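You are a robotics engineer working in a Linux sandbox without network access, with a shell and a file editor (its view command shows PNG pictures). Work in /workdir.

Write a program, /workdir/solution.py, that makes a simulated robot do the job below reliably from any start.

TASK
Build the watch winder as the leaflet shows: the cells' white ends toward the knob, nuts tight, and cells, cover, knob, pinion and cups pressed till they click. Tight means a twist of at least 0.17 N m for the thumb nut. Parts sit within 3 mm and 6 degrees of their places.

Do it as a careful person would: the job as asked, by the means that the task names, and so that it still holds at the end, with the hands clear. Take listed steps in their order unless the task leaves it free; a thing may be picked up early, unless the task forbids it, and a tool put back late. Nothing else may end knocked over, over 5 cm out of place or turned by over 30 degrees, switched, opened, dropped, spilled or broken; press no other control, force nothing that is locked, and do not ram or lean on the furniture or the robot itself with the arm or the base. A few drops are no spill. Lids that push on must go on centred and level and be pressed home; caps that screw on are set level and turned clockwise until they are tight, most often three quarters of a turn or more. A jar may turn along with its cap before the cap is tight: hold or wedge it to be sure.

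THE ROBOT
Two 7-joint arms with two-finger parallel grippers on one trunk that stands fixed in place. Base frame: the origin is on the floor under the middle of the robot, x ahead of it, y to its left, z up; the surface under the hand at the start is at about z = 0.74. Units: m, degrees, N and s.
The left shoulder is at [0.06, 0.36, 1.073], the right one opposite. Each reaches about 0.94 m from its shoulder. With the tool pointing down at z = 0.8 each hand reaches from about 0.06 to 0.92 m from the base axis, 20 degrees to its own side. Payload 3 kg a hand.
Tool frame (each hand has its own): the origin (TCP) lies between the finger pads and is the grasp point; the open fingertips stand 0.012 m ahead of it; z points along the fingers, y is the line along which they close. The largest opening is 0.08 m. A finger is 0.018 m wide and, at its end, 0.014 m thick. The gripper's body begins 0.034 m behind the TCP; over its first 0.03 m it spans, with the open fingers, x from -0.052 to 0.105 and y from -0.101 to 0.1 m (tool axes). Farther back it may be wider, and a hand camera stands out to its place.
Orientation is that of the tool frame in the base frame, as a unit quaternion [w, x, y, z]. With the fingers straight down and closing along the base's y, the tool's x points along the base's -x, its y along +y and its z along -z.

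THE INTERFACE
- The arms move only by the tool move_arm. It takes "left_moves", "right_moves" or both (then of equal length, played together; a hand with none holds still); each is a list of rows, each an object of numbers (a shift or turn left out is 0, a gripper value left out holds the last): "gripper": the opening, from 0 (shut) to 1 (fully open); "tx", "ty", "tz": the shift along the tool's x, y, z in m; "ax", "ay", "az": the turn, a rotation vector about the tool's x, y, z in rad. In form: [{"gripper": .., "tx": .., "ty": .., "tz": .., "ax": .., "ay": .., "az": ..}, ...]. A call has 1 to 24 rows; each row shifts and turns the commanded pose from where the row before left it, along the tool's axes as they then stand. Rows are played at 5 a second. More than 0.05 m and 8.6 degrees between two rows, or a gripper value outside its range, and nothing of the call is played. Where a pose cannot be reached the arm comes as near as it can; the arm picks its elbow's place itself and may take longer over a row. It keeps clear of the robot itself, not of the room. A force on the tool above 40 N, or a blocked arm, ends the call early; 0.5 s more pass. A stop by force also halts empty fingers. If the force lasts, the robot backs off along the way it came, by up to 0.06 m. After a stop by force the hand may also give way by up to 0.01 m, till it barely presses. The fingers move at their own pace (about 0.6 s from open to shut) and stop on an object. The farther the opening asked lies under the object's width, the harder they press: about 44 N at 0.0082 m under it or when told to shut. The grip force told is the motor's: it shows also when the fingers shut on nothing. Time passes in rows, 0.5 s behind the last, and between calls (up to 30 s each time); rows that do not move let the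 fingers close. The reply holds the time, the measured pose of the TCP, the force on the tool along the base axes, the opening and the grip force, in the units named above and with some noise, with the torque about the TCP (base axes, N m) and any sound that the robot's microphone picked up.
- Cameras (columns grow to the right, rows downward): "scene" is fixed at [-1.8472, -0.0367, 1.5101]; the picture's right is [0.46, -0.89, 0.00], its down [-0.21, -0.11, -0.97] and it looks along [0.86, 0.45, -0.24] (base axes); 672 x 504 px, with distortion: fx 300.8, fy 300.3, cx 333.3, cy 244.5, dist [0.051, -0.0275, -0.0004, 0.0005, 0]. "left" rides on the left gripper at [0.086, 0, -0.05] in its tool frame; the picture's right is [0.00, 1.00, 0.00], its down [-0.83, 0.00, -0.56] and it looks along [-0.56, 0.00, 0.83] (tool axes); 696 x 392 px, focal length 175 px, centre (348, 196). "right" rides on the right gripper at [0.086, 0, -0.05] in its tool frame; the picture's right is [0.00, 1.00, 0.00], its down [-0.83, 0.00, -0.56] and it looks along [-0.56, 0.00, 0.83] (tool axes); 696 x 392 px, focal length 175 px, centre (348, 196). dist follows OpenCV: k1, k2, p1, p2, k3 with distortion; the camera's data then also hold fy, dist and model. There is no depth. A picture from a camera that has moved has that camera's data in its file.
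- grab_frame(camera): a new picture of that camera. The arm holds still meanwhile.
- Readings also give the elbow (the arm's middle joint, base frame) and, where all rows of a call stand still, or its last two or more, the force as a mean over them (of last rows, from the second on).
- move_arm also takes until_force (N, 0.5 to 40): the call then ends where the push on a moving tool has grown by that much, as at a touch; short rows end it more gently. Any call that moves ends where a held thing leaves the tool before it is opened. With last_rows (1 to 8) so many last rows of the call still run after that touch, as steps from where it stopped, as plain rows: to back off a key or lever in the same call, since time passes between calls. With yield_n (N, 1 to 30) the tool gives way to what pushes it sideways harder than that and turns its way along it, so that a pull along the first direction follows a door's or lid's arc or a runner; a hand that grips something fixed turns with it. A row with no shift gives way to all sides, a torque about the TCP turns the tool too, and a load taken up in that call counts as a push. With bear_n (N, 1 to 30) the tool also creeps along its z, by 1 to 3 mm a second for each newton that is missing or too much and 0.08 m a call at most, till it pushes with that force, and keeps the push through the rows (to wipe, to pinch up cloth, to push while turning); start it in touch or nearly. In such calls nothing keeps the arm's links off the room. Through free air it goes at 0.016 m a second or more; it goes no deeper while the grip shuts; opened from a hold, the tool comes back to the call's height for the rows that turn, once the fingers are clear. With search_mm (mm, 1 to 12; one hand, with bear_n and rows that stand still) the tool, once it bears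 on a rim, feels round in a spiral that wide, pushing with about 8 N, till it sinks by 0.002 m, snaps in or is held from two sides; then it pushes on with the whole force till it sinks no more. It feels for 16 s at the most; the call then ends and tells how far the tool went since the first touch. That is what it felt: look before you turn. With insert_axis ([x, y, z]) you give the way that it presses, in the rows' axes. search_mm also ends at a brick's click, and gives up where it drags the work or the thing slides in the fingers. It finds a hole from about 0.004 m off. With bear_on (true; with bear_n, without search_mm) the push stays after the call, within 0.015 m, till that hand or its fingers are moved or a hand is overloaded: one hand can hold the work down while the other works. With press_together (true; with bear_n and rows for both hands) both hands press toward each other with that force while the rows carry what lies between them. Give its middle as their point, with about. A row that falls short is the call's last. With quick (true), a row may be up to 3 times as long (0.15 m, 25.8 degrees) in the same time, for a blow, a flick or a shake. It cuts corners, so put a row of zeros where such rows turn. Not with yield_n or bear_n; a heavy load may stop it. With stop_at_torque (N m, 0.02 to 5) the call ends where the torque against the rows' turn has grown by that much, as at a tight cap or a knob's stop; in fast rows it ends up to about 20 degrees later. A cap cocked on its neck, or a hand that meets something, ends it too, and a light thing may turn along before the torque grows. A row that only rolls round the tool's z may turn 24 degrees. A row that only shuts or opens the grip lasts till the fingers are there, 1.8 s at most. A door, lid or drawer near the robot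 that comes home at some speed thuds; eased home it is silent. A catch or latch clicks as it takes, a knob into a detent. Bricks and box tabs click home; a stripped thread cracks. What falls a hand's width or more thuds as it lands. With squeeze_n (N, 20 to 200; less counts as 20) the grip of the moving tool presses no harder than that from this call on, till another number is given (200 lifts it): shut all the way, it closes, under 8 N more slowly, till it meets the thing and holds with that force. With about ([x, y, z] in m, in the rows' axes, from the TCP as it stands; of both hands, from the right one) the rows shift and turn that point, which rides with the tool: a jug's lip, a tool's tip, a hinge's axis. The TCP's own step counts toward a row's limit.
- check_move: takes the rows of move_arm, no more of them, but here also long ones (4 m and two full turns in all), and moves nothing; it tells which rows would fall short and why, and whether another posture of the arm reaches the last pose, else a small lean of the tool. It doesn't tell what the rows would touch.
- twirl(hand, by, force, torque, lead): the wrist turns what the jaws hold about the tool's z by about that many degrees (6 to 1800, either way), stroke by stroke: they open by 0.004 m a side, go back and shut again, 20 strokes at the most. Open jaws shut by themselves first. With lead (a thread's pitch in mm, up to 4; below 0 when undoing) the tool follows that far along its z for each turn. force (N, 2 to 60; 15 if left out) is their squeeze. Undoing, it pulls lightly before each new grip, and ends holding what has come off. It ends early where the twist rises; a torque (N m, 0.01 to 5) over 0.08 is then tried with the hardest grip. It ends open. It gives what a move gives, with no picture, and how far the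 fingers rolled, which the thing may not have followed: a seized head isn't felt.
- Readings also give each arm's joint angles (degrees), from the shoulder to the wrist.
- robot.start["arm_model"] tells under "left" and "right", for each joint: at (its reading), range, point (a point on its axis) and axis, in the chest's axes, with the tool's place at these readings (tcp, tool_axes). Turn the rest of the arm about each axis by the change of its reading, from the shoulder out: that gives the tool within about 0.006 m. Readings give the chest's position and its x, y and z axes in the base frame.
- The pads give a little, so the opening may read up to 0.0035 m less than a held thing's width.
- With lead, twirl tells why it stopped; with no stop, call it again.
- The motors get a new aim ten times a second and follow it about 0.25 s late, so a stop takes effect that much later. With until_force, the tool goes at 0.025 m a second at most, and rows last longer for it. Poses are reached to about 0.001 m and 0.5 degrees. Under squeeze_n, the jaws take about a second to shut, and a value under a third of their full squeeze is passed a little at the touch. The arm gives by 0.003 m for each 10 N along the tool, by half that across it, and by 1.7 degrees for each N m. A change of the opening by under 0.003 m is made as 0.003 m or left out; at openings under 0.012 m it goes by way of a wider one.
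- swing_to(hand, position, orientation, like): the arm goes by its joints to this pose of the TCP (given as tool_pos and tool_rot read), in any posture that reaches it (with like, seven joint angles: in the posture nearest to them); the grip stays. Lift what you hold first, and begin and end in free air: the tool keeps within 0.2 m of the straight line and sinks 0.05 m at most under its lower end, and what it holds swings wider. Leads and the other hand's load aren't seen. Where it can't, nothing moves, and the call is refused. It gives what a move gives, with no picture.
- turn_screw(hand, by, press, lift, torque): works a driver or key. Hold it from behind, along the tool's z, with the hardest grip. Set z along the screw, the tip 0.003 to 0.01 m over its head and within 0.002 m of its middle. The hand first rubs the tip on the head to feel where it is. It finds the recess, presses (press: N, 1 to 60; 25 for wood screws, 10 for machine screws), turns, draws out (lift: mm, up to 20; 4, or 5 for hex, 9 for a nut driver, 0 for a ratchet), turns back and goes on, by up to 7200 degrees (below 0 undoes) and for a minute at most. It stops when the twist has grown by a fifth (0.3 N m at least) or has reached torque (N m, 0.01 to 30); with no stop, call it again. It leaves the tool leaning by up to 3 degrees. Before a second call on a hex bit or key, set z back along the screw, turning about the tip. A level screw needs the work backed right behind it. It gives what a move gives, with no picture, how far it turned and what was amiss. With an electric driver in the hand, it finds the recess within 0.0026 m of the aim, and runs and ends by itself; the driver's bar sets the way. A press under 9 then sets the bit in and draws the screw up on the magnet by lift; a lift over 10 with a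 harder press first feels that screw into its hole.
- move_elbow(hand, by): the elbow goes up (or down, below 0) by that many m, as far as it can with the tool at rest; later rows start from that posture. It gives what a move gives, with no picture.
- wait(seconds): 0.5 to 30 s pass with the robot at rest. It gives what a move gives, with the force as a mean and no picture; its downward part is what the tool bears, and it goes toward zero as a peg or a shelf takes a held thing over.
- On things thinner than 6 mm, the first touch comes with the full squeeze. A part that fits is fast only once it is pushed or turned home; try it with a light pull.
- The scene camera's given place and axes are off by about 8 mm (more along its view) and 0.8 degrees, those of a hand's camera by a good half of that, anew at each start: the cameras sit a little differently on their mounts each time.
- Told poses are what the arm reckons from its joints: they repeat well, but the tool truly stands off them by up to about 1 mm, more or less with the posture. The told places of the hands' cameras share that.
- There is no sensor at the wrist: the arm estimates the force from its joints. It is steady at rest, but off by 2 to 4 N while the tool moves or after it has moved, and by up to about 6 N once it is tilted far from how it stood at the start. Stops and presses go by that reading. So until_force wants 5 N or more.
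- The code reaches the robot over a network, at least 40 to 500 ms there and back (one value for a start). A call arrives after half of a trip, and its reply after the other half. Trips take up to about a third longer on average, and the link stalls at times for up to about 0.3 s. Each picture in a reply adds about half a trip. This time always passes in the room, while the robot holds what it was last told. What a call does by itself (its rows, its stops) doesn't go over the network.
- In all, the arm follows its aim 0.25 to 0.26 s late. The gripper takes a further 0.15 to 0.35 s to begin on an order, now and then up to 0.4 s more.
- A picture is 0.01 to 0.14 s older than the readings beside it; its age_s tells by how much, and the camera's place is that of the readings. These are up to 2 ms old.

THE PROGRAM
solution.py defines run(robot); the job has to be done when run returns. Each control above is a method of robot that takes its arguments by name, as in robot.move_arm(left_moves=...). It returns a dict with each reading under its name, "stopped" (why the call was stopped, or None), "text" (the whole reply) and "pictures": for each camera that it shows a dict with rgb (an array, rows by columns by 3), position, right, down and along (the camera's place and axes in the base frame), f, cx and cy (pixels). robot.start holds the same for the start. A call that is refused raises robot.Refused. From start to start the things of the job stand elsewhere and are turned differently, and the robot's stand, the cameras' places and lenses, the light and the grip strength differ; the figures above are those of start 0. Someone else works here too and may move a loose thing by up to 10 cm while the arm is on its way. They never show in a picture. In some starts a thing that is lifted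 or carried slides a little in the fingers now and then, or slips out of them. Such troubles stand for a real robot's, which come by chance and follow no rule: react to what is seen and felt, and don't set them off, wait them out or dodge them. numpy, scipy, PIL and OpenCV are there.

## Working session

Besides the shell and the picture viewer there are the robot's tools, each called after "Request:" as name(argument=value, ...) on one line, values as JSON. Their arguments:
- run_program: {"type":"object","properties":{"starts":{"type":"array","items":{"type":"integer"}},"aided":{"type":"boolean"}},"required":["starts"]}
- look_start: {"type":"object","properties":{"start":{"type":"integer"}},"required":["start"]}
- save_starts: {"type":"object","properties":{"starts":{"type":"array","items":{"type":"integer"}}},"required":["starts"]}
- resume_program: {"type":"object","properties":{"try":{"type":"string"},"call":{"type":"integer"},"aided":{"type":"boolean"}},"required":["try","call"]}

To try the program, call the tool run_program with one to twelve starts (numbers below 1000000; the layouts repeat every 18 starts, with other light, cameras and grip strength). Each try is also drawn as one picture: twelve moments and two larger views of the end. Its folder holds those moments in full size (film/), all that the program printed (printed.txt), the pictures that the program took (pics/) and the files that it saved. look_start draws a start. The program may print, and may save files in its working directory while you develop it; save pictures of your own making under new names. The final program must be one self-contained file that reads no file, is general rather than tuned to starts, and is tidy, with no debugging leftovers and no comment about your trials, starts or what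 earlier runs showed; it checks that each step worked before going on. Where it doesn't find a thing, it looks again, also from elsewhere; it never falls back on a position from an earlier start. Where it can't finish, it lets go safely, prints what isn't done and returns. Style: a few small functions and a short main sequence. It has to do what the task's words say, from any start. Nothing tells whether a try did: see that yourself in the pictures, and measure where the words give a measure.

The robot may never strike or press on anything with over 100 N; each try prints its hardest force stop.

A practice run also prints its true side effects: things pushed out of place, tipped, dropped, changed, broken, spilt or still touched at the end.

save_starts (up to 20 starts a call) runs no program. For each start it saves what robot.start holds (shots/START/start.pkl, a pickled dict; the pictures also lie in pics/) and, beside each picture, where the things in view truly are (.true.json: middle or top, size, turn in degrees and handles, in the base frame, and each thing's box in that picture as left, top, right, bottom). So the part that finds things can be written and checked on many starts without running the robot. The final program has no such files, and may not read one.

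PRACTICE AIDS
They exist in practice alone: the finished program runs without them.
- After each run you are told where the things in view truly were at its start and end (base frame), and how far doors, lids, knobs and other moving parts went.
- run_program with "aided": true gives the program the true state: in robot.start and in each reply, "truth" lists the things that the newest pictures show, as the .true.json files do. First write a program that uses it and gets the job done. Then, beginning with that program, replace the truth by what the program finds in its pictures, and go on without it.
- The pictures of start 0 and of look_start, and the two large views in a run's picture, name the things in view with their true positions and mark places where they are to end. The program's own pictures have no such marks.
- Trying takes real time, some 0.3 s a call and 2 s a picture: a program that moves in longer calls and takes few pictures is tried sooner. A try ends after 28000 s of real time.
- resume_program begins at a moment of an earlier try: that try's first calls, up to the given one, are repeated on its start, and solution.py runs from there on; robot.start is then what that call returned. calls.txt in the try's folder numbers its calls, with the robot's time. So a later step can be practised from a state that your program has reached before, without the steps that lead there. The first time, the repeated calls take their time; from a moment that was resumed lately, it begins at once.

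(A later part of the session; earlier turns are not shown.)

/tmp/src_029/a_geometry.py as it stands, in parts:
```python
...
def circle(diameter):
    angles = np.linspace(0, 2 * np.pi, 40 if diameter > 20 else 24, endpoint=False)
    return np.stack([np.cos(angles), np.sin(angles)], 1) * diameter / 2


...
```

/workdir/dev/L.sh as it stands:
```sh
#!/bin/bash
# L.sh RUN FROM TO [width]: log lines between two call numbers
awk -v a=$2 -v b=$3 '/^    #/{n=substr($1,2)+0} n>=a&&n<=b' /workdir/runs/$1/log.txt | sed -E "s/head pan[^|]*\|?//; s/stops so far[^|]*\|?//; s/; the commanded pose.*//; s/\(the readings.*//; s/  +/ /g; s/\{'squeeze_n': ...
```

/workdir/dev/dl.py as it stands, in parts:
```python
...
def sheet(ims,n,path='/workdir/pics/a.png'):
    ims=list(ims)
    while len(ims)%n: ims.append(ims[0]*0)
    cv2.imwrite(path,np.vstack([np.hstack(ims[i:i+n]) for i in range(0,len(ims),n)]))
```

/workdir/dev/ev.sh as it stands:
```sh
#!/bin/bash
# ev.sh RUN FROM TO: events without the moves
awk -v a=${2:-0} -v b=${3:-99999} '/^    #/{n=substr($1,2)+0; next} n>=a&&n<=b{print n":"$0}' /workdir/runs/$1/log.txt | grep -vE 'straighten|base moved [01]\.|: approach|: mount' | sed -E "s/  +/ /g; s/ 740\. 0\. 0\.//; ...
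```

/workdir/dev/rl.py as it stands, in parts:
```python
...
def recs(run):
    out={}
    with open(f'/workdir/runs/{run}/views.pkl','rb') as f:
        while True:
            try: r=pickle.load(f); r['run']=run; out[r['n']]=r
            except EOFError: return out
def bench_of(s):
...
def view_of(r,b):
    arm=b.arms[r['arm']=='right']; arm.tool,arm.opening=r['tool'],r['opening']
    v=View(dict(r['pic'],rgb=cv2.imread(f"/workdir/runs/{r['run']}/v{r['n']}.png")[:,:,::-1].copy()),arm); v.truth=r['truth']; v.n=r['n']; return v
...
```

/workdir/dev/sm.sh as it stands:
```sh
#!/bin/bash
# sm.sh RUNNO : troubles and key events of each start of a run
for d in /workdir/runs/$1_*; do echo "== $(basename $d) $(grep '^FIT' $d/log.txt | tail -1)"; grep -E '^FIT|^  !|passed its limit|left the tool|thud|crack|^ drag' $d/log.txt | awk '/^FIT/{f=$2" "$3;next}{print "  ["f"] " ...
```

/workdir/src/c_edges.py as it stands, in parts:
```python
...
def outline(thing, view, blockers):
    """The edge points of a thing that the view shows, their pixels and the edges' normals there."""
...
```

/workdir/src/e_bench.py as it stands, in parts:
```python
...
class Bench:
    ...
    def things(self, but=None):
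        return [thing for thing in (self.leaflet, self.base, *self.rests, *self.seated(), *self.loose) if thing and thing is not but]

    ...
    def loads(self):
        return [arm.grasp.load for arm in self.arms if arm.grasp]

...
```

Request:
run_program(starts=[0,1,2,5,7,8,10,11,12,14,15,17], aided=true)

```text
start 0: the program ran to its end; ended at 1191 s after 855 calls; force stops 0; side effects: none; picture: runs/030_start0/film.png
truly, at the start (base frame, m): winder base middle [0.734, -0.092, 0.775], turned -3.0 degrees; motor middle [0.567, 0.404, 0.759], turned -148.0 degrees; small gear middle [0.799, 0.18, 0.747], turned 75.0 degrees; large gear middle [0.615, 0.145, 0.756], turned 5.0 degrees; spacer middle [0.665, 0.271, 0.754], turned 48.0 degrees; small gear middle [0.485, 0.216, 0.747], turned 93.0 degrees; large gear middle [0.861, 0.376, 0.756], turned -44.0 degrees; spacer middle [0.596, 0.209, 0.754], turned -27.0 degrees; brass bridge middle [0.523, -0.037, 0.757], turned -89.0 degrees; gold watch middle [0.724, -0.333, 0.758], turned -140.0 degrees; silver watch middle [0.789, -0.22, 0.758], turned -177.0 degrees; cell middle [0.785, 0.374, 0.747], turned -129.0 degrees; cell middle [0.735, 0.134, 0.747], turned -7.0 degrees; cell cover middle [0.494, 0.376, 0.75], turned 111.0 degrees; red pinion middle [0.725, 0.202, 0.747], turned -119.0 degrees; thumb nut middle [0.831, -0.283, 0.747], turned -54.0 degrees
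truly, at the end (base frame, m): winder base middle [0.695, -0.072, 0.775], turned -51.0 degrees; motor middle [0.711, -0.059, 0.767], turned 129.0 degrees; small gear middle [0.699, -0.045, 0.783], turned 83.0 degrees; large gear middle [0.744, -0.1, 0.792], turned 45.0 degrees; spacer middle [0.649, 0.017, 0.776], turned 57.0 degrees; small gear middle [0.722, -0.073, 0.783], turned 103.0 degrees; large gear middle [0.678, -0.019, 0.792], turned -15.0 degrees; spacer middle [0.772, -0.136, 0.776], turned 12.0 degrees; brass bridge middle [0.711, -0.059, 0.794], turned -51.0 degrees; gold watch middle [0.678, -0.018, 0.83], turned -53.0 degrees; silver watch middle [0.744, -0.1, 0.83], turned -51.0 degrees; cell cover middle [0.665, -0.096, 0.773], turned 129.0 degrees; red pinion middle [0.711, -0.059, 0.782], turned -111.0 degrees; thumb nut middle [0.649, 0.017, 0.803], turned 13.0 degrees; watch cup middle [0.744, -0.1, 0.813], turned -111.0 degrees; thumb nut middle [0.772, -0.136, 0.803], turned 34.0 degrees
The watch winder is built.

start 1: the program ran to its end; ended at 1893 s after 1071 calls; force stops 0; side effects: none; picture: runs/030_start1/film.png
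truly, at the start (base frame, m): winder base middle [0.656, -0.024, 0.775], turned -98.0 degrees; motor middle [0.596, 0.284, 0.759], turned -85.0 degrees; small gear middle [0.616, 0.157, 0.747], turned 136.0 degrees; large gear middle [0.81, 0.112, 0.756], turned 15.0 degrees; spacer middle [0.477, 0.098, 0.754], turned 154.0 degrees; small gear middle [0.576, 0.416, 0.747], turned 31.0 degrees; large gear middle [0.512, 0.41, 0.756], turned 129.0 degrees; spacer middle [0.755, 0.121, 0.754], turned -95.0 degrees; brass bridge middle [0.535, -0.03, 0.757], turned -90.0 degrees; gold watch middle [0.807, -0.05, 0.758], turned 118.0 degrees; silver watch middle [0.792, -0.252, 0.758], turned -68.0 degrees; cell middle [0.679, 0.382, 0.747], turned 10.0 degrees; cell middle [0.54, 0.327, 0.747], turned -11.0 degrees; cell cover middle [0.706, 0.22, 0.75], turned -73.0 degrees; red pinion middle [0.649, 0.278, 0.747], turned 163.0 degrees; thumb nut middle [0.831, -0.122, 0.747], turned -52.0 degrees
truly, at the end (base frame, m): winder base middle [0.656, -0.025, 0.775], turned -98.0 degrees; motor middle [0.675, -0.028, 0.767], turned -98.0 degrees; small gear middle [0.678, -0.01, 0.783], turned 100.0 degrees; large gear middle [0.682, 0.023, 0.792], turned 9.0 degrees; spacer middle [0.662, -0.125, 0.776], turned 146.0 degrees; large gear middle [0.669, -0.08, 0.792], turned 82.0 degrees; spacer middle [0.689, 0.069, 0.776], turned -104.0 degrees; brass bridge middle [0.676, -0.028, 0.794], turned -98.0 degrees; gold watch middle [0.849, -0.119, 0.758], turned 125.0 degrees; cell cover middle [0.618, -0.02, 0.773], turned -98.0 degrees; thumb nut middle [0.689, 0.069, 0.803], turned -17.0 degrees; watch cup middle [0.682, 0.023, 0.813], turned -138.0 degrees;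 thumb nut middle [0.662, -0.125, 0.803], turned -131.0 degrees; watch cup middle [0.669, -0.08, 0.813], turned -161.0 degrees; speed knob middle [0.606, -0.105, 0.77], turned -59.0 degrees
Attempt 1: the pinion does not get to its seat.
Attempt 1: the gold watch is not to be seen.
Attempt 2: the gold watch is not to be seen.
Attempt 3: the gold watch is not to be seen.
Attempt 4: the gold watch is not to be seen.
Attempt 5: the gold watch is not to be seen.
Attempt 6: the gold watch is not to be seen.
Attempt 7: the gold watch is not to be seen.
Attempt 8: the gold watch is not to be seen.
Stopped: the attempts are used up. Not fitted: gold watch, silver watch.

start 2: the program ran to its end; ended at 1148 s after 811 calls; force stops 1, the hardest at 40 N; side effects: none; picture: runs/030_start2/film.png
truly, at the start (base frame, m): winder base middle [0.612, -0.042, 0.775], turned -84.0 degrees; motor middle [0.438, 0.026, 0.759], turned -161.0 degrees; small gear middle [0.673, 0.229, 0.747], turned 69.0 degrees; large gear middle [0.758, 0.018, 0.756], turned -153.0 degrees; spacer middle [0.496, 0.406, 0.754], turned 119.0 degrees; small gear middle [0.664, 0.472, 0.747], turned 89.0 degrees; large gear middle [0.448, 0.282, 0.756], turned 53.0 degrees; spacer middle [0.629, 0.338, 0.754], turned -25.0 degrees; brass bridge middle [0.5, -0.075, 0.757], turned -88.0 degrees; gold watch middle [0.664, -0.227, 0.758], turned -22.0 degrees; silver watch middle [0.497, -0.269, 0.758], turned -152.0 degrees; cell middle [0.662, 0.291, 0.747], turned 34.0 degrees; cell middle [0.436, 0.067, 0.747], turned 0.0 degrees; cell cover middle [0.745, 0.234, 0.75], turned 84.0 degrees; red pinion middle [0.584, 0.139, 0.747], turned -163.0 degrees; thumb nut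 middle [0.593, -0.301, 0.747], turned 145.0 degrees
truly, at the end (base frame, m): winder base middle [0.613, -0.043, 0.775], turned -85.0 degrees; motor middle [0.633, -0.041, 0.767], turned -85.0 degrees; small gear middle [0.631, -0.023, 0.783], turned 44.0 degrees; large gear middle [0.628, 0.011, 0.792], turned -158.0 degrees; spacer middle [0.623, 0.057, 0.776], turned 79.0 degrees; small gear middle [0.634, -0.059, 0.783], turned 34.0 degrees; large gear middle [0.637, -0.093, 0.792], turned 26.0 degrees; spacer middle [0.642, -0.138, 0.776], turned -65.0 degrees; brass bridge middle [0.633, -0.04, 0.794], turned -85.0 degrees; gold watch middle [0.627, 0.01, 0.83], turned -86.0 degrees; silver watch middle [0.637, -0.093, 0.83], turned -85.0 degrees; cell cover middle [0.575, -0.046, 0.773], turned 95.0 degrees; red pinion middle [0.633, -0.041, 0.782], turned -172.0 degrees; thumb nut middle [0.642, -0.139, 0.803], turned 174.0 degrees; watch cup middle [0.637, -0.093, 0.813], turned 174.0 degrees; thumb nut middle [0.623, 0.057, 0.803], turned 119.0 degrees
The watch winder is built.

start 5: the program ran to its end; ended at 1388 s after 826 calls; force stops 0; side effects: none; picture: runs/030_start5/film.png
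truly, at the start (base frame, m): winder base middle [0.647, -0.077, 0.775], turned -88.0 degrees; motor middle [0.638, 0.248, 0.759], turned 71.0 degrees; small gear middle [0.776, 0.329, 0.747], turned -106.0 degrees; large gear middle [0.852, 0.325, 0.756], turned 80.0 degrees; spacer middle [0.712, 0.189, 0.754], turned -54.0 degrees; small gear middle [0.694, 0.335, 0.747], turned -126.0 degrees; large gear middle [0.562, 0.42, 0.756], turned -94.0 degrees; spacer middle [0.482, 0.121, 0.754], turned 20.0 degrees; brass bridge middle [0.492, -0.032, 0.757], turned -90.0 degrees; gold watch middle [0.755, -0.515, 0.758], turned -32.0 degrees; silver watch middle [0.785, -0.408, 0.758], turned -35.0 degrees; cell middle [0.769, 0.075, 0.747], turned -45.0 degrees; cell middle [0.807, -0.149, 0.747], turned 47.0 degrees; cell cover middle [0.532, 0.295, 0.75], turned -112.0 degrees; red pinion middle [0.775, -0.068, 0.747], turned 105.0 degrees; thumb nut middle [0.635, -0.307, 0.747], turned -63.0 degrees
truly, at the end (base frame, m): winder base middle [0.647, -0.078, 0.775], turned -88.0 degrees; motor middle [0.667, -0.078, 0.767], turned 92.0 degrees; small gear middle [0.666, -0.06, 0.783], turned -150.0 degrees; large gear middle [0.665, -0.025, 0.792], turned 39.0 degrees; spacer middle [0.663, 0.02, 0.776], turned -82.0 degrees; small gear middle [0.668, -0.095, 0.783], turned -166.0 degrees; large gear middle [0.669, -0.13, 0.792], turned -136.0 degrees; spacer middle [0.671, -0.175, 0.776], turned 20.0 degrees; brass bridge middle [0.668, -0.078, 0.794], turned -88.0 degrees; gold watch middle [0.664, -0.025, 0.83], turned -87.0 degrees; silver watch middle [0.669, -0.13, 0.83], turned -87.0 degrees; cell cover middle [0.609, -0.08, 0.773], turned -88.0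 degrees; red pinion middle [0.667, -0.078, 0.782], turned 138.0 degrees; thumb nut middle [0.671, -0.175, 0.803], turned -37.0 degrees; watch cup middle [0.665, -0.025, 0.813], turned -134.0 degrees; thumb nut middle [0.663, 0.02, 0.803], turned -43.0 degrees
The watch winder is built.

start 7: the program ran to its end; ended at 1734 s after 987 calls; force stops 1, the hardest at 40 N; side effects: none; picture: runs/030_start7/film.png
truly, at the start (base frame, m): winder base middle [0.784, 0.02, 0.775], turned -17.0 degrees; motor middle [0.726, 0.281, 0.759], turned -29.0 degrees; small gear middle [0.546, 0.116, 0.747], turned -156.0 degrees; large gear middle [0.552, 0.262, 0.756], turned 46.0 degrees; spacer middle [0.68, 0.276, 0.754], turned 95.0 degrees; small gear middle [0.624, 0.253, 0.747], turned 15.0 degrees; large gear middle [0.703, 0.155, 0.756], turned 44.0 degrees; spacer middle [0.728, 0.22, 0.754], turned -11.0 degrees; brass bridge middle [0.614, -0.073, 0.757], turned -89.0 degrees; gold watch middle [0.711, -0.188, 0.758], turned 140.0 degrees; silver watch middle [0.693, -0.324, 0.758], turned -39.0 degrees; cell middle [0.895, 0.394, 0.747], turned 177.0 degrees; cell middle [0.542, 0.049, 0.747], turned 171.0 degrees; cell cover middle [0.598, 0.397, 0.75], turned -81.0 degrees; red pinion middle [0.527, 0.201, 0.747], turned -79.0 degrees; thumb nut middle [0.565, -0.511, 0.747], turned -157.0 degrees
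truly, at the end (base frame, m): winder base middle [0.724, -0.026, 0.775], turned -69.0 degrees; motor middle [0.742, -0.018, 0.767], turned -69.0 degrees; small gear middle [0.749, -0.035, 0.783], turned 180.0 degrees; large gear middle [0.723, 0.03, 0.792], turned 38.0 degrees; spacer middle [0.707, 0.073, 0.776], turned 86.0 degrees; small gear middle [0.736, -0.001, 0.783], turned 4.0 degrees; large gear middle [0.761, -0.067, 0.792], turned 76.0 degrees; spacer middle [0.778, -0.109, 0.776], turned 10.0 degrees; brass bridge middle [0.743, -0.018, 0.794], turned -69.0 degrees; gold watch middle [0.724, 0.03, 0.83], turned -68.0 degrees; silver watch middle [0.762, -0.067, 0.83], turned -68.0 degrees; cell cover middle [0.688, -0.039, 0.773], turned -69.0 degrees; red pinion middle [0.742, -0.018, 0.782], turned -86.0 degrees; thumb nut middle [0.778, -0.11, 0.803], turned -94.0 degrees; watch cup middle [0.723, 0.03, 0.813], turned 17.0 degrees; thumb nut middle [0.707, 0.073, 0.803], turned 170.0 degrees
Attempt 1: the bridge does not go in.
The watch winder is built.

start 8: the program ran to its end; ended at 1153 s after 794 calls; force stops 0; side effects: none; picture: runs/030_start8/film.png
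truly, at the start (base frame, m): winder base middle [0.567, -0.13, 0.775], turned -94.0 degrees; motor middle [0.395, 0.296, 0.759], turned -134.0 degrees; small gear middle [0.73, 0.408, 0.747], turned 84.0 degrees; large gear middle [0.576, 0.092, 0.756], turned 43.0 degrees; spacer middle [0.527, 0.158, 0.754], turned 14.0 degrees; small gear middle [0.595, 0.277, 0.747], turned -152.0 degrees; large gear middle [0.52, 0.264, 0.756], turned 98.0 degrees; spacer middle [0.518, 0.195, 0.754], turned 131.0 degrees; brass bridge middle [0.444, -0.099, 0.757], turned -95.0 degrees; gold watch middle [0.704, -0.082, 0.758], turned -138.0 degrees; silver watch middle [0.538, -0.323, 0.758], turned -53.0 degrees; cell middle [0.673, 0.103, 0.747], turned 39.0 degrees; cell middle [0.692, 0.04, 0.747], turned 13.0 degrees; cell cover middle [0.455, 0.295, 0.75], turned -90.0 degrees; red pinion middle [0.626, 0.15, 0.747], turned -20.0 degrees; thumb nut middle [0.386, 0.023, 0.747], turned -164.0 degrees
truly, at the end (base frame, m): winder base middle [0.567, -0.129, 0.775], turned -95.0 degrees; motor middle [0.587, -0.131, 0.767], turned -95.0 degrees; small gear middle [0.589, -0.113, 0.783], turned 34.0 degrees; large gear middle [0.583, -0.183, 0.792], turned 39.0 degrees; spacer middle [0.579, -0.229, 0.776], turned 10.0 degrees; small gear middle [0.586, -0.149, 0.783], turned 173.0 degrees; large gear middle [0.591, -0.079, 0.792], turned 64.0 degrees; brass bridge middle [0.587, -0.131, 0.794], turned -95.0 degrees; gold watch middle [0.592, -0.079, 0.83], turned -95.0 degrees; silver watch middle [0.582, -0.183, 0.83], turned -95.0 degrees; cell cover middle [0.529, -0.126, 0.773], turned -95.0 degrees; red pinion middle [0.587, -0.131, 0.782], turned -51.0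 degrees; thumb nut middle [0.579, -0.228, 0.803], turned 174.0 degrees; watch cup middle [0.591, -0.079, 0.813], turned 169.0 degrees; thumb nut middle [0.595, -0.033, 0.803], turned 49.0 degrees; watch cup middle [0.583, -0.183, 0.813], turned -50.0 degrees
The watch winder is built.

start 10: the program ran to its end; ended at 3053 s after 1773 calls; force stops 1, the hardest at 40 N; side effects: none; picture: runs/030_start10/film.png
truly, at the start (base frame, m): winder base middle [0.525, -0.13, 0.775], turned -90.0 degrees; motor middle [0.44, 0.158, 0.759], turned -88.0 degrees; small gear middle [0.679, 0.022, 0.747], turned 136.0 degrees; large gear middle [0.359, 0.24, 0.756], turned -139.0 degrees; spacer middle [0.329, 0.324, 0.754], turned 169.0 degrees; small gear middle [0.436, 0.236, 0.747], turned 153.0 degrees; large gear middle [0.563, 0.089, 0.756], turned 127.0 degrees; spacer middle [0.687, -0.106, 0.754], turned 174.0 degrees; brass bridge middle [0.357, -0.199, 0.757], turned -102.0 degrees; gold watch middle [0.544, -0.446, 0.758], turned 170.0 degrees; silver watch middle [0.548, -0.311, 0.758], turned -26.0 degrees; cell middle [0.519, 0.236, 0.747], turned -172.0 degrees; cell middle [0.486, 0.074, 0.747], turned 102.0 degrees; cell cover middle [0.632, 0.282, 0.75], turned 18.0 degrees; red pinion middle [0.413, 0.003, 0.747], turned -63.0 degrees; thumb nut middle [0.433, -0.099, 0.747], turned 167.0 degrees
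truly, at the end (base frame, m): winder base middle [0.523, -0.13, 0.775], turned -90.0 degrees; motor middle [0.543, -0.13, 0.767], turned -90.0 degrees; small gear middle [0.543, -0.112, 0.783], turned 61.0 degrees; large gear middle [0.543, -0.078, 0.792], turned -168.0 degrees; large gear middle [0.542, -0.182, 0.792], turned 112.0 degrees; spacer middle [0.543, -0.228, 0.776], turned -141.0 degrees; brass bridge middle [0.542, -0.13, 0.794], turned -90.0 degrees; gold watch middle [0.543, -0.078, 0.83], turned -90.0 degrees; silver watch middle [0.548, -0.311, 0.758], turned -26.0 degrees; cell cover middle [0.485, -0.13, 0.773], turned -90.0 degrees; thumb nut middle [0.542, -0.228, 0.803], turned -144.0 degrees; watch cup middle [0.542, -0.182, 0.813], turned 157.0 degrees; watch cup middle [0.543, -0.078, 0.813], turned -34.0 degrees; speed knob middle [0.484, -0.216, 0.77], turned 75.0 degrees
Attempt 1: the spacer slipped out of the fingers.
Attempt 1: the cup slipped out of the fingers.
Attempt 1: the silver watch could not be taken up.
Attempt 2: the silver watch could not be taken up.
Attempt 3: the silver watch could not be taken up.
Attempt 4: the silver watch could not be taken up.
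Attempt 5: the silver watch could not be taken up.
Attempt 6: the silver watch could not be taken up.
Attempt 7: the silver watch could not be taken up.
Attempt 8: the silver watch could not be taken up.
Stopped: the attempts are used up. Not fitted: silver watch.

start 11: the program ran to its end; ended at 1648 s after 892 calls; force stops 0; side effects: none; picture: runs/030_start11/film.png
truly, at the start (base frame, m): winder base middle [0.632, -0.061, 0.775], turned -83.0 degrees; motor middle [0.694, 0.097, 0.759], turned -108.0 degrees; small gear middle [0.505, 0.017, 0.747], turned -132.0 degrees; large gear middle [0.372, 0.189, 0.756], turned 99.0 degrees; spacer middle [0.511, 0.337, 0.754], turned -23.0 degrees; small gear middle [0.533, 0.179, 0.747], turned 24.0 degrees; large gear middle [0.469, 0.281, 0.756], turned 98.0 degrees; spacer middle [0.399, 0.262, 0.754], turned 174.0 degrees; brass bridge middle [0.416, -0.102, 0.757], turned -68.0 degrees; gold watch middle [0.523, -0.372, 0.758], turned -49.0 degrees; silver watch middle [0.632, -0.337, 0.758], turned -143.0 degrees; cell middle [0.685, 0.159, 0.747], turned -4.0 degrees; cell middle [0.531, -0.121, 0.747], turned 73.0 degrees; cell cover middle [0.635, 0.34, 0.75], turned 65.0 degrees; red pinion middle [0.583, 0.166, 0.747], turned 126.0 degrees; thumb nut middle [0.377, -0.544, 0.747], turned -171.0 degrees
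truly, at the end (base frame, m): winder base middle [0.632, -0.061, 0.775], turned -83.0 degrees; motor middle [0.652, -0.058, 0.767], turned -83.0 degrees; small gear middle [0.654, -0.076, 0.783], turned -124.0 degrees; large gear middle [0.437, 0.133, 0.767], turned 107.0 degrees; small gear middle [0.649, -0.04, 0.783], turned 18.0 degrees; large gear middle [0.658, -0.11, 0.792], turned 75.0 degrees; brass bridge middle [0.416, -0.102, 0.757], turned -68.0 degrees; gold watch middle [0.523, -0.372, 0.758], turned -49.0 degrees; silver watch middle [0.632, -0.337, 0.758], turned -143.0 degrees; cell cover middle [0.594, -0.066, 0.773], turned 97.0 degrees; red pinion middle [0.652, -0.058, 0.782], turned 105.0 degrees; thumb nut middle [0.377, -0.544, 0.747], turned -171.0 degrees; watch cup middle [0.691, -0.239, 0.754], turned 3.0 degrees; thumb nut middle [0.405, -0.279, 0.747], turned 121.0 degrees; watch cup middle [0.694, -0.503, 0.754], turned -144.0 degrees; speed knob middle [0.605, -0.151, 0.77], turned 171.0 degrees
Attempt 1: the small gear slipped out of the fingers.
Attempt 1: the large gear slipped out of the fingers.
Attempt 2: the large gear is not to be seen.
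Attempt 3: the large gear is not to be seen.
Attempt 4: the large gear is not to be seen.
Attempt 5: the large gear is not to be seen.
Attempt 6: the large gear is not to be seen.
Attempt 7: the large gear is not to be seen.
Attempt 8: the large gear is not to be seen.
Stopped: the attempts are used up. Not fitted: large gear, spacer, spacer, bridge, thumb nut, thumb nut, cup, cup, gold watch, silver watch.

start 12: the program ran to its end; ended at 965 s after 628 calls; force stops 1, the hardest at 40 N; side effects: none; picture: runs/030_start12/film.png
truly, at the start (base frame, m): winder base middle [0.664, -0.072, 0.775], turned 95.0 degrees; motor middle [0.827, -0.029, 0.759], turned 68.0 degrees; small gear middle [0.552, 0.035, 0.747], turned -84.0 degrees; large gear middle [0.852, 0.223, 0.756], turned -151.0 degrees; spacer middle [0.6, 0.351, 0.754], turned 81.0 degrees; small gear middle [0.72, 0.26, 0.747], turned -26.0 degrees; large gear middle [0.796, 0.406, 0.756], turned -58.0 degrees; spacer middle [0.641, 0.44, 0.754], turned -98.0 degrees; brass bridge middle [0.495, -0.095, 0.757], turned -89.0 degrees; gold watch middle [0.488, -0.256, 0.758], turned -92.0 degrees; silver watch middle [0.692, -0.318, 0.758], turned -136.0 degrees; cell middle [0.642, 0.156, 0.747], turned 91.0 degrees; cell middle [0.705, 0.207, 0.747], turned 175.0 degrees; cell cover middle [0.579, 0.287, 0.75], turned -25.0 degrees; red pinion middle [0.49, 0.093, 0.747], turned 21.0 degrees; thumb nut middle [0.792, -0.416, 0.747], turned 140.0 degrees
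truly, at the end (base frame, m): winder base middle [0.664, -0.072, 0.775], turned 95.0 degrees; motor middle [0.644, -0.074, 0.767], turned 95.0 degrees; small gear middle [0.553, 0.036, 0.747], turned -84.0 degrees; large gear middle [0.852, 0.223, 0.756], turned -151.0 degrees; spacer middle [0.6, 0.351, 0.754], turned 81.0 degrees; small gear middle [0.643, -0.056, 0.783], turned -52.0 degrees; large gear middle [0.796, 0.406, 0.756], turned -58.0 degrees; brass bridge middle [0.495, -0.095, 0.757], turned -89.0 degrees; gold watch middle [0.488, -0.256, 0.758], turned -92.0 degrees; silver watch middle [0.692, -0.318, 0.758], turned -136.0 degrees; cell cover middle [0.702, -0.069, 0.773], turned -85.0 degrees; red pinion middle [0.644, -0.074, 0.782], turned 24.0 degrees; thumb nut middle [0.792, -0.416, 0.747], turned 140.0 degrees; watch cup middle [0.592, -0.286, 0.754], turned -2.0 degrees; thumb nut middle [0.588, -0.407, 0.747], turned 118.0 degrees; watch cup middle [0.523, -0.389, 0.754], turned -179.0 degrees
Attempt 1: the fingers did not close on the small gear.
Attempt 1: the right hand met something on its way down.
Attempt 2: the right hand met something on its way down.
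Attempt 3: no hand can bring the small gear nearer.
Attempt 4: no hand can bring the small gear nearer.
Attempt 5: no hand can bring the small gear nearer.
Attempt 6: no hand can bring the small gear nearer.
Attempt 7: no hand can bring the small gear nearer.
Attempt 8: no hand can bring the small gear nearer.
Stopped: the attempts are used up. Not fitted: small gear, large gear, large gear, spacer, spacer, bridge, thumb nut, thumb nut, cup, cup, gold watch, silver watch.

start 14: the program ran to its end; ended at 1511 s after 1016 calls; force stops 1, the hardest at 40 N; side effects: none; picture: runs/030_start14/film.png
truly, at the start (base frame, m): winder base middle [0.71, 0.005, 0.775], turned -88.0 degrees; motor middle [0.607, 0.374, 0.759], turned 110.0 degrees; small gear middle [0.666, 0.502, 0.747], turned 20.0 degrees; large gear middle [0.83, 0.179, 0.756], turned 76.0 degrees; spacer middle [0.748, 0.285, 0.754], turned 83.0 degrees; small gear middle [0.814, 0.123, 0.747], turned -162.0 degrees; large gear middle [0.881, 0.052, 0.756], turned 146.0 degrees; spacer middle [0.578, 0.479, 0.754], turned 63.0 degrees; brass bridge middle [0.577, 0.044, 0.757], turned -101.0 degrees; gold watch middle [0.883, -0.165, 0.758], turned 174.0 degrees; silver watch middle [0.783, -0.214, 0.758], turned -50.0 degrees; cell middle [0.894, 0.306, 0.747], turned -121.0 degrees; cell middle [0.543, 0.354, 0.747], turned 17.0 degrees; cell cover middle [0.706, 0.374, 0.75], turned 158.0 degrees; red pinion middle [0.82, 0.31, 0.747], turned 71.0 degrees; thumb nut middle [0.734, -0.319, 0.747], turned 5.0 degrees
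truly, at the end (base frame, m): winder base middle [0.709, 0.005, 0.775], turned -87.0 degrees; motor middle [0.729, 0.006, 0.767], turned 93.0 degrees; small gear middle [0.73, -0.012, 0.783], turned -16.0 degrees; large gear middle [0.726, 0.058, 0.792], turned 93.0 degrees; spacer middle [0.734, -0.092, 0.776], turned 84.0 degrees; large gear middle [0.731, -0.046, 0.792], turned 119.0 degrees; spacer middle [0.724, 0.104, 0.776], turned 22.0 degrees; brass bridge middle [0.729, 0.006, 0.794], turned -87.0 degrees; gold watch middle [0.727, 0.058, 0.83], turned -88.0 degrees; silver watch middle [0.731, -0.046, 0.83], turned -86.0 degrees; cell cover middle [0.671, 0.003, 0.773], turned 93.0 degrees; red pinion middle [0.729, 0.006, 0.782], turned 28.0 degrees; thumb nut middle [0.724, 0.104, 0.803], turned 35.0 degrees; watch cup middle [0.726, 0.058, 0.813], turned 3.0 degrees; thumb nut middle [0.733, -0.092, 0.803], turned -84.0 degrees; watch cup middle [0.731, -0.046, 0.813], turned -35.0 degrees
Attempt 1: the thumb nut slipped out of the fingers.
The watch winder is built.

start 15: the program ran to its end; ended at 1204 s after 804 calls; force stops 0; side effects: none; picture: runs/030_start15/film.png
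truly, at the start (base frame, m): winder base middle [0.617, 0.059, 0.775], turned -5.0 degrees; motor middle [0.611, 0.173, 0.759], turned 124.0 degrees; small gear middle [0.487, 0.289, 0.747], turned 20.0 degrees; large gear middle [0.737, 0.334, 0.756], turned 151.0 degrees; spacer middle [0.727, 0.167, 0.754], turned -23.0 degrees; small gear middle [0.661, 0.244, 0.747], turned 99.0 degrees; large gear middle [0.661, 0.472, 0.756], turned 25.0 degrees; spacer middle [0.407, 0.288, 0.754], turned -171.0 degrees; brass bridge middle [0.397, 0.001, 0.757], turned -86.0 degrees; gold watch middle [0.629, -0.102, 0.758], turned -119.0 degrees; silver watch middle [0.692, -0.402, 0.758], turned 46.0 degrees; cell middle [0.686, 0.186, 0.747], turned 75.0 degrees; cell middle [0.552, 0.217, 0.747], turned -28.0 degrees; cell cover middle [0.512, 0.404, 0.75], turned 38.0 degrees; red pinion middle [0.49, 0.188, 0.747], turned 64.0 degrees; thumb nut middle [0.452, -0.26, 0.747], turned 93.0 degrees
truly, at the end (base frame, m): winder base middle [0.615, 0.059, 0.775], turned -5.0 degrees; motor middle [0.616, 0.079, 0.767], turned 175.0 degrees; small gear middle [0.599, 0.08, 0.783], turned 73.0 degrees; large gear middle [0.565, 0.083, 0.792], turned -170.0 degrees; spacer middle [0.714, 0.071, 0.776], turned 106.0 degrees; small gear middle [0.634, 0.078, 0.783], turned 154.0 degrees; large gear middle [0.668, 0.075, 0.792], turned 51.0 degrees; spacer middle [0.519, 0.087, 0.776], turned -115.0 degrees; brass bridge middle [0.617, 0.079, 0.794], turned -4.0 degrees; gold watch middle [0.565, 0.083, 0.83], turned -4.0 degrees; silver watch middle [0.668, 0.074, 0.83], turned -8.0 degrees; cell cover middle [0.612, 0.021, 0.773], turned -4.0 degrees; red pinion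 middle [0.616, 0.079, 0.782], turned 103.0 degrees; thumb nut middle [0.714, 0.071, 0.803], turned 9.0 degrees; watch cup middle [0.668, 0.075, 0.813], turned 55.0 degrees; thumb nut middle [0.519, 0.087, 0.803], turned -159.0 degrees
The watch winder is built.

start 17: the program ran to its end; ended at 1375 s after 970 calls; force stops 0; side effects: none; picture: runs/030_start17/film.png
truly, at the start (base frame, m): winder base middle [0.787, -0.193, 0.775], turned -80.0 degrees; motor middle [0.924, 0.169, 0.759], turned -122.0 degrees; small gear middle [0.622, -0.095, 0.747], turned -120.0 degrees; large gear middle [0.835, 0.107, 0.756], turned 41.0 degrees; spacer middle [0.669, 0.201, 0.754], turned -39.0 degrees; small gear middle [0.701, 0.107, 0.747], turned 66.0 degrees; large gear middle [0.577, 0.261, 0.756], turned -73.0 degrees; spacer middle [0.619, 0.184, 0.754], turned 25.0 degrees; brass bridge middle [0.53, -0.113, 0.757], turned -90.0 degrees; gold watch middle [0.553, -0.524, 0.758], turned -42.0 degrees; silver watch middle [0.785, -0.545, 0.758], turned -177.0 degrees; cell middle [0.528, 0.206, 0.747], turned 7.0 degrees; cell middle [0.708, -0.003, 0.747], turned -11.0 degrees; cell cover middle [0.744, 0.303, 0.75], turned 46.0 degrees; red pinion middle [0.493, 0.281, 0.747], turned -10.0 degrees; thumb nut middle [0.583, -0.31, 0.747], turned 170.0 degrees
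truly, at the end (base frame, m): winder base middle [0.782, -0.197, 0.775], turned -78.0 degrees; motor middle [0.802, -0.193, 0.767], turned -78.0 degrees; small gear middle [0.805, -0.21, 0.783], turned -94.0 degrees; large gear middle [0.812, -0.243, 0.792], turned 102.0 degrees; spacer middle [0.781, -0.097, 0.776], turned -29.0 degrees; small gear middle [0.798, -0.175, 0.783], turned 92.0 degrees; large gear middle [0.791, -0.142, 0.792], turned -61.0 degrees; spacer middle [0.821, -0.288, 0.776], turned 37.0 degrees; brass bridge middle [0.801, -0.193, 0.794], turned -78.0 degrees; gold watch middle [0.791, -0.143, 0.83], turned -77.0 degrees; silver watch middle [0.812, -0.244, 0.83], turned -78.0 degrees; cell cover middle [0.744, -0.205, 0.773], turned 102.0 degrees; red pinion middle [0.802, -0.193, 0.782], turned -13.0 degrees; thumb nut middle [0.821, -0.289, 0.803], turned -151.0 degrees; watch cup middle [0.812, -0.243, 0.813], turned -5.0 degrees; thumb nut middle [0.781, -0.097, 0.803], turned -143.0 degrees
The watch winder is built.
```

```bash
cd /workdir; dev/sm.sh 030 170 | awk '!s[$0]++' | head -90
```

```text
== 030_start0 FIT 18 silver watch call 819 clock 1145 real 2530
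  []  drag [734.5 -91.2 740.    0.    0.   -3.3] [694.5 -71.2 740.    0.    0.  -53.3]
== 030_start1 FIT 17 gold watch call 1069 clock 1880 real 3636
  [5 pinion]   !fit: the pinion does not get to its seat
  [17 gold]   !fit: the gold watch is not to be seen
== 030_start10 FIT 18 silver watch call 1698 clock 2940 real 4638
  [11 spacer]     #442 816.7 l 20 [468.4 118.  817.6] yaw -76.5 lean 0.3 F [1, 2, 1] w 0.0 g 31.3 stopped in row 12 (left hand): the held thing left the tool; the command
  [11 spacer]   !fit: the spacer slipped out of the fingers
  [13 thumb]     #604 1117.3 r 10{'until_force': 6} [ 542.6 -228.7  816.1] yaw 89.8 lean 0.1 F [1, -1, 1] w 22.7 g 42.1  stopped in row 7 (right hand): the force on the t
  [16 cup]     #843 1573.8 r 2 [ 701.4 -185.3  835.9] yaw 29.9 lean 0.3 F [2, -1, 1] w 46.7 g 0.1  stopped in row 2 (right hand): the held thing left the tool; the comman
  [16 cup]   !fit: the cup slipped out of the fingers
  [18 silver]   !fit: the silver watch could not be taken up
== 030_start11 FIT 9 large gear call 884 clock 1631 real 2562
  [7 small]     #291 479.7 l 1 [533.1 178.7 807.9] yaw -60.3 lean 0.1 F [2, -1, 2] w 0.0 g 25.4 stopped in row 1 (left hand): the held thing left the tool; the commanded 
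  [7 small]   !fit: the small gear slipped out of the fingers
  [9 large]     #435 713.1 l 18 [464.3 122.  811.1] yaw -77.5 lean 0.3 F [2, 0, 1] w 0.0 g 25.9 stopped in row 7 (left hand): the held thing left the tool; the commanded 
  [9 large]   !fit: the large gear slipped out of the fingers
  [9 large]   !fit: the large gear is not to be seen
== 030_start12 FIT 7 small gear call 626 clock 952 real 1622
  [6 small]     #272 395.1 r 1{'squeeze_n': 200} [552.3  35.2 757.8] yaw 120.3 lean 0.5 F [-3, -2, 3] w 15.4 g 0.1  stopped in row 1 (right hand): the force on the tool p
  [6 small]   !fit: the fingers did not close on the small gear
  [7 small]   !fit: the right hand met something on its way down
  [7 small]   !fit: no hand can bring the small gear nearer
== 030_start14 FIT 18 silver watch call 979 clock 1466 real 3006
  [0 cell]     #64 120.5 l 13{'until_force': 8} [544.7 354.3 753.1] yaw 17.6 lean 0.3 F [-2, 0, 0] w 23.7 g 0.1 head pan, tilt: [-3.7, 39.4] |  stopped in row 13 (left ha
  [14 thumb]     #694 1014.6 l 18 [ 625.4 -119.9  826.3] yaw -89.6 lean 0.0 F [-1, -1, -1] w 0.0 g 32.3 head pan, tilt: [-3.7, 39.4] |  stopped in row 4 (left hand): the 
  [14 thumb]   !fit: the thumb nut slipped out of the fingers
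== 030_start15 FIT 18 silver watch call 768 clock 1156 real 2596
== 030_start17 FIT 18 silver watch call 932 clock 1329 real 2760
== 030_start2 FIT 18 silver watch call 774 clock 1104 real 2546
  [12 bridge]     #450 623.1 l 6{'bear_n': 8, 'search_mm': 3} [634.  -38.8 813.8] yaw -83.7 lean 0.7 F [0, 0, -3] w 31.5 g 42.7 the left tool went since the first touch: 
== 030_start5 FIT 18 silver watch call 792 clock 1338 real 2706
== 030_start7 FIT 18 silver watch call 944 clock 1673 real 3473
  []  drag [783.6  19.4 740.    0.    0.  -16.7] [723.6 -20.6 740.    0.    0.  -76.7]
  [2 knob]     #215 398.2 r 10{'until_force': 26} [ 721.9 -118.9  790.6] yaw 112.2 lean 0.3 F [1, 0, 2] w 0.0 g 0.0 heard: snap |  stopped in row 7 (right hand): the forc
  [12 bridge]   !fit: the bridge does not go in
== 030_start8 FIT 18 silver watch call 757 clock 1111 real 2518
```

```bash
cd /workdir; dev/L.sh 030_start12 258 280 230; dev/ev.sh 030_start12 280 470 170 | cut -c1-170 | head -40
```

```text
 #258 380.4 r 1 [644.4 -73.1 788.2] yaw 95.4 lean 0.2 j [2, 45, 26, 102, -29, 40, -51] F [-2, -3, 3] w 21.0 g 0.1 
 #259 381.8 r 4 [644.2 -73.1 818.4] yaw 95.4 lean 0.2 j [0, 42, 28, 102, -28, 42, -52] F [-1, -4, 0] w 21.0 g 0.0 
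FIT 6 small gear call 259 clock 382 real 732
 approach small gear right [552.1 35.3 740. 0. 0. 0. ] lean 0 strain [0.24 0. 0.36 0.14]
 #260 383.3 r 2 [643.9 -72.6 890.8] yaw 95.4 lean 0.2 j [-2, 34, 32, 103, -23, 49, -55] F [-1, -3, 2] w 21.0 g 0.0 
 #261 384.7 r 4 [552.3 35.4 888.9] yaw 119.9 lean 0.3 j [4, 34, 38, 108, -27, 48, -64] F [0, -4, 0] w 21.0 g 0.2 
 #262 look right
 #263 385.8 r 2 [552.3 35.3 891.1] yaw 120.3 lean 0.3 j [4, 33, 38, 108, -27, 48, -64] F [-1, -2, 2] w 21.0 g 0.1 
 #264 386.8 r 2 [551.2 36.3 813.4] yaw 119.7 lean 0.4 j [8, 42, 33, 107, -32, 41, -61] F [-2, -2, 4] w 21.0 g 0.0 
 #265 look right
 there True small gear [552. 35.5 740. 0. 0. 0. ] agree 0.91 true [ 0. -0.5 0. ] h 13 dyaw 0 tilt 0
 #266 390.1 r 13{'until_force': 8} [551.9 35.7 756.6] yaw 119.7 lean 0.2 j [11, 48, 28, 104, -36, 37, -59] F [-3, -2, 1] w 21.0 g 0.1 
 #267 390.9 r 1 [551.9 35.8 757.9] yaw 120.3 lean 0.4 j [11, 48, 28, 105, -36, 37, -59] F [-2, -2, 2] w 21.0 g 0.0 
 #268 391.7 r 1 [552.4 35.3 758.1] yaw 120.3 lean 0.5 j [11, 48, 29, 104, -36, 37, -60] F [-2, -1, 2] w 21.0 g 0.1 
 #269 392.4 r 1 [552.4 35.4 758.3] yaw 119.7 lean 0.2 j [11, 48, 28, 104, -36, 37, -59] F [-1, -2, 3] w 21.0 g 0.0 
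 #270 393.2 r 1 [551. 35.7 758.4] yaw 119.8 lean 0.4 j [11, 48, 28, 105, -36, 36, -58] F [-1, -4, 3] w 21.0 g 0.1 
 #271 394.0 r 1 [552.3 35.4 757.3] yaw 120.3 lean 0.5 j [11, 48, 29, 105, -36, 36, -59] F [-2, -4, 3] w 21.0 g 0.0 
 #272 395.1 r 1 [552.3 35.2 757.8] yaw 120.3 lean 0.5 j [11, 48, 29, 104, -36, 37, -60] F [-3, -2, 3] w 15.4 g 0.1 stopped in row 1 (right hand): the force on the tool passed its limit at 40 N 
 #273 396.0 r 1 [552.2 35.1 757.4] yaw 120.3 lean 0.5 j [11, 48, 29, 104, -36, 37, -60] F [-3, -3, 2] w 22.4 g 0.1 
 #274 397.4 r 4 [552.3 35.3 787.2] yaw 120.3 lean 0.5 j [9, 44, 31, 106, -34, 39, -61] F [-1, -3, 2] w 22.4 g 0.0 
 !fit: the fingers did not close on the small gear
 #275 398.7 r 3 [551.8 35.6 890.5] yaw 120.3 lean 0.5 j [4, 33, 37, 108, -26, 48, -65] F [0, -3, 2] w 22.4 g 0.0 
 #276 402.5 r 16 [ 349.9 -551.2 1049. ] yaw 0.1 lean 0.3 j [-46, -36, 12, 155, 8, 60, -40] F [-2, -2, 2] w 22.4 g 0.1 
 #277 404.4 l 6 [400.3 379.6 929.3] yaw 0.0 lean 15.1 j [3, -14, -6, 155, -3, 54, -1] F [1, 1, 0] w 80.1 g 0.0 
 #278 look left
 #279 407.3 l 7 [400.2 100.8 931.2] yaw 0.0 lean 14.9 j [21, -1, 14, 141, 11, 53, 27] F [0, 2, 0] w 80.1 g 0.1 
 #280 look left
307: stock [663.6 -72.6 95.2] 12 of 13 bridge[495. -95.] cup[591. -286.] cup[523. -389.] large gear[851. 222.] large gear[796. 405.] gold watch[489. -256.] silver watch[6
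319: INSPECT 307 319 small gear#1 [917.2 -193.4] -> small gear#1 [916. -168.4 -84.5] true [-445.1 -154.4 0. ] h 13 dyaw 59 tilt 0
319:FIT 6 small gear call 319 clock 474 real 879
326: there True small gear [720.2 260.3 0. ] agree 0.80 true [-0.2 -0.3 0. ] h 13 dyaw 0 tilt 0
339: hold agree 0.46 [0.4 -0.1 -0.9] [-1. 0.7 0. ] true [0.1 0.1 0.2] h 13 dyaw 0 tilt 1
345: press() h -0.0 off [0.3 0.2]
348: SEATED small gear agree 0.74 [0.5 -0.1 1.5 0.7 0.7 0. ] true [0.2 -0.8 0. ] h 13 dyaw 0 tilt 0
348:FIT 7 small gear call 348 clock 517 real 952
360: there True small gear#1 [913.5 -171.2 -84.8] agree 0.40 true [-139.4 -258.8 36. ] h 13 dyaw 33 tilt 0
361: !fit: the right hand met something on its way down
402: stock [663.4 -72.8 95.2] 12 of 12 bridge[495. -95.] cup[592. -286.] cup[523. -389.] large gear[852. 222.] large gear[796. 405.] gold watch[488. -257.] silver watch[6
402:FIT 7 small gear call 402 clock 601 real 1083
409: there True small gear#1 [915.2 -171.8 -83.7] agree 0.35 no truth
410: !fit: the right hand met something on its way down
448: stock [663.3 -72.6 95.1] 12 of 12 bridge[495. -95.] cup[592. -286.] cup[523. -389.] large gear[851. 222.] large gear[795. 405.] gold watch[489. -256.] silver watch[6
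448:FIT 7 small gear call 448 clock 678 real 1203
448: !fit: no hand can bring the small gear nearer
```

```bash
cd /workdir/dev; cat > v2.py <<'EOF'
from rl import *
# v2.py run n n n ... : whole views with all believed things drawn
run=sys.argv[1]; R=recs(run); ims=[]
for n in map(int,sys.argv[2:]):
    n=max(x for x in R if x<=n); b=bench_of(R[n]['state']); v=view_of(R[n],b); im=v.image[...,::-1].copy()
    for t in [*b.things(),*b.loads()]:
        for q in outline(t,v,[])[1]: cv2.circle(im,(int(q[0]*16),int(q[1]*16)),6,(0,255,0),-1,cv2.LINE_AA,4)
    cv2.putText(im,f'{run} {n}',(2,12),0,0.45,(0,255,255)); ims.append(im)
sheet(ims,2)
EOF
python3 v2.py 030_start12 311 315 319 360
```

```text
(no output)
```

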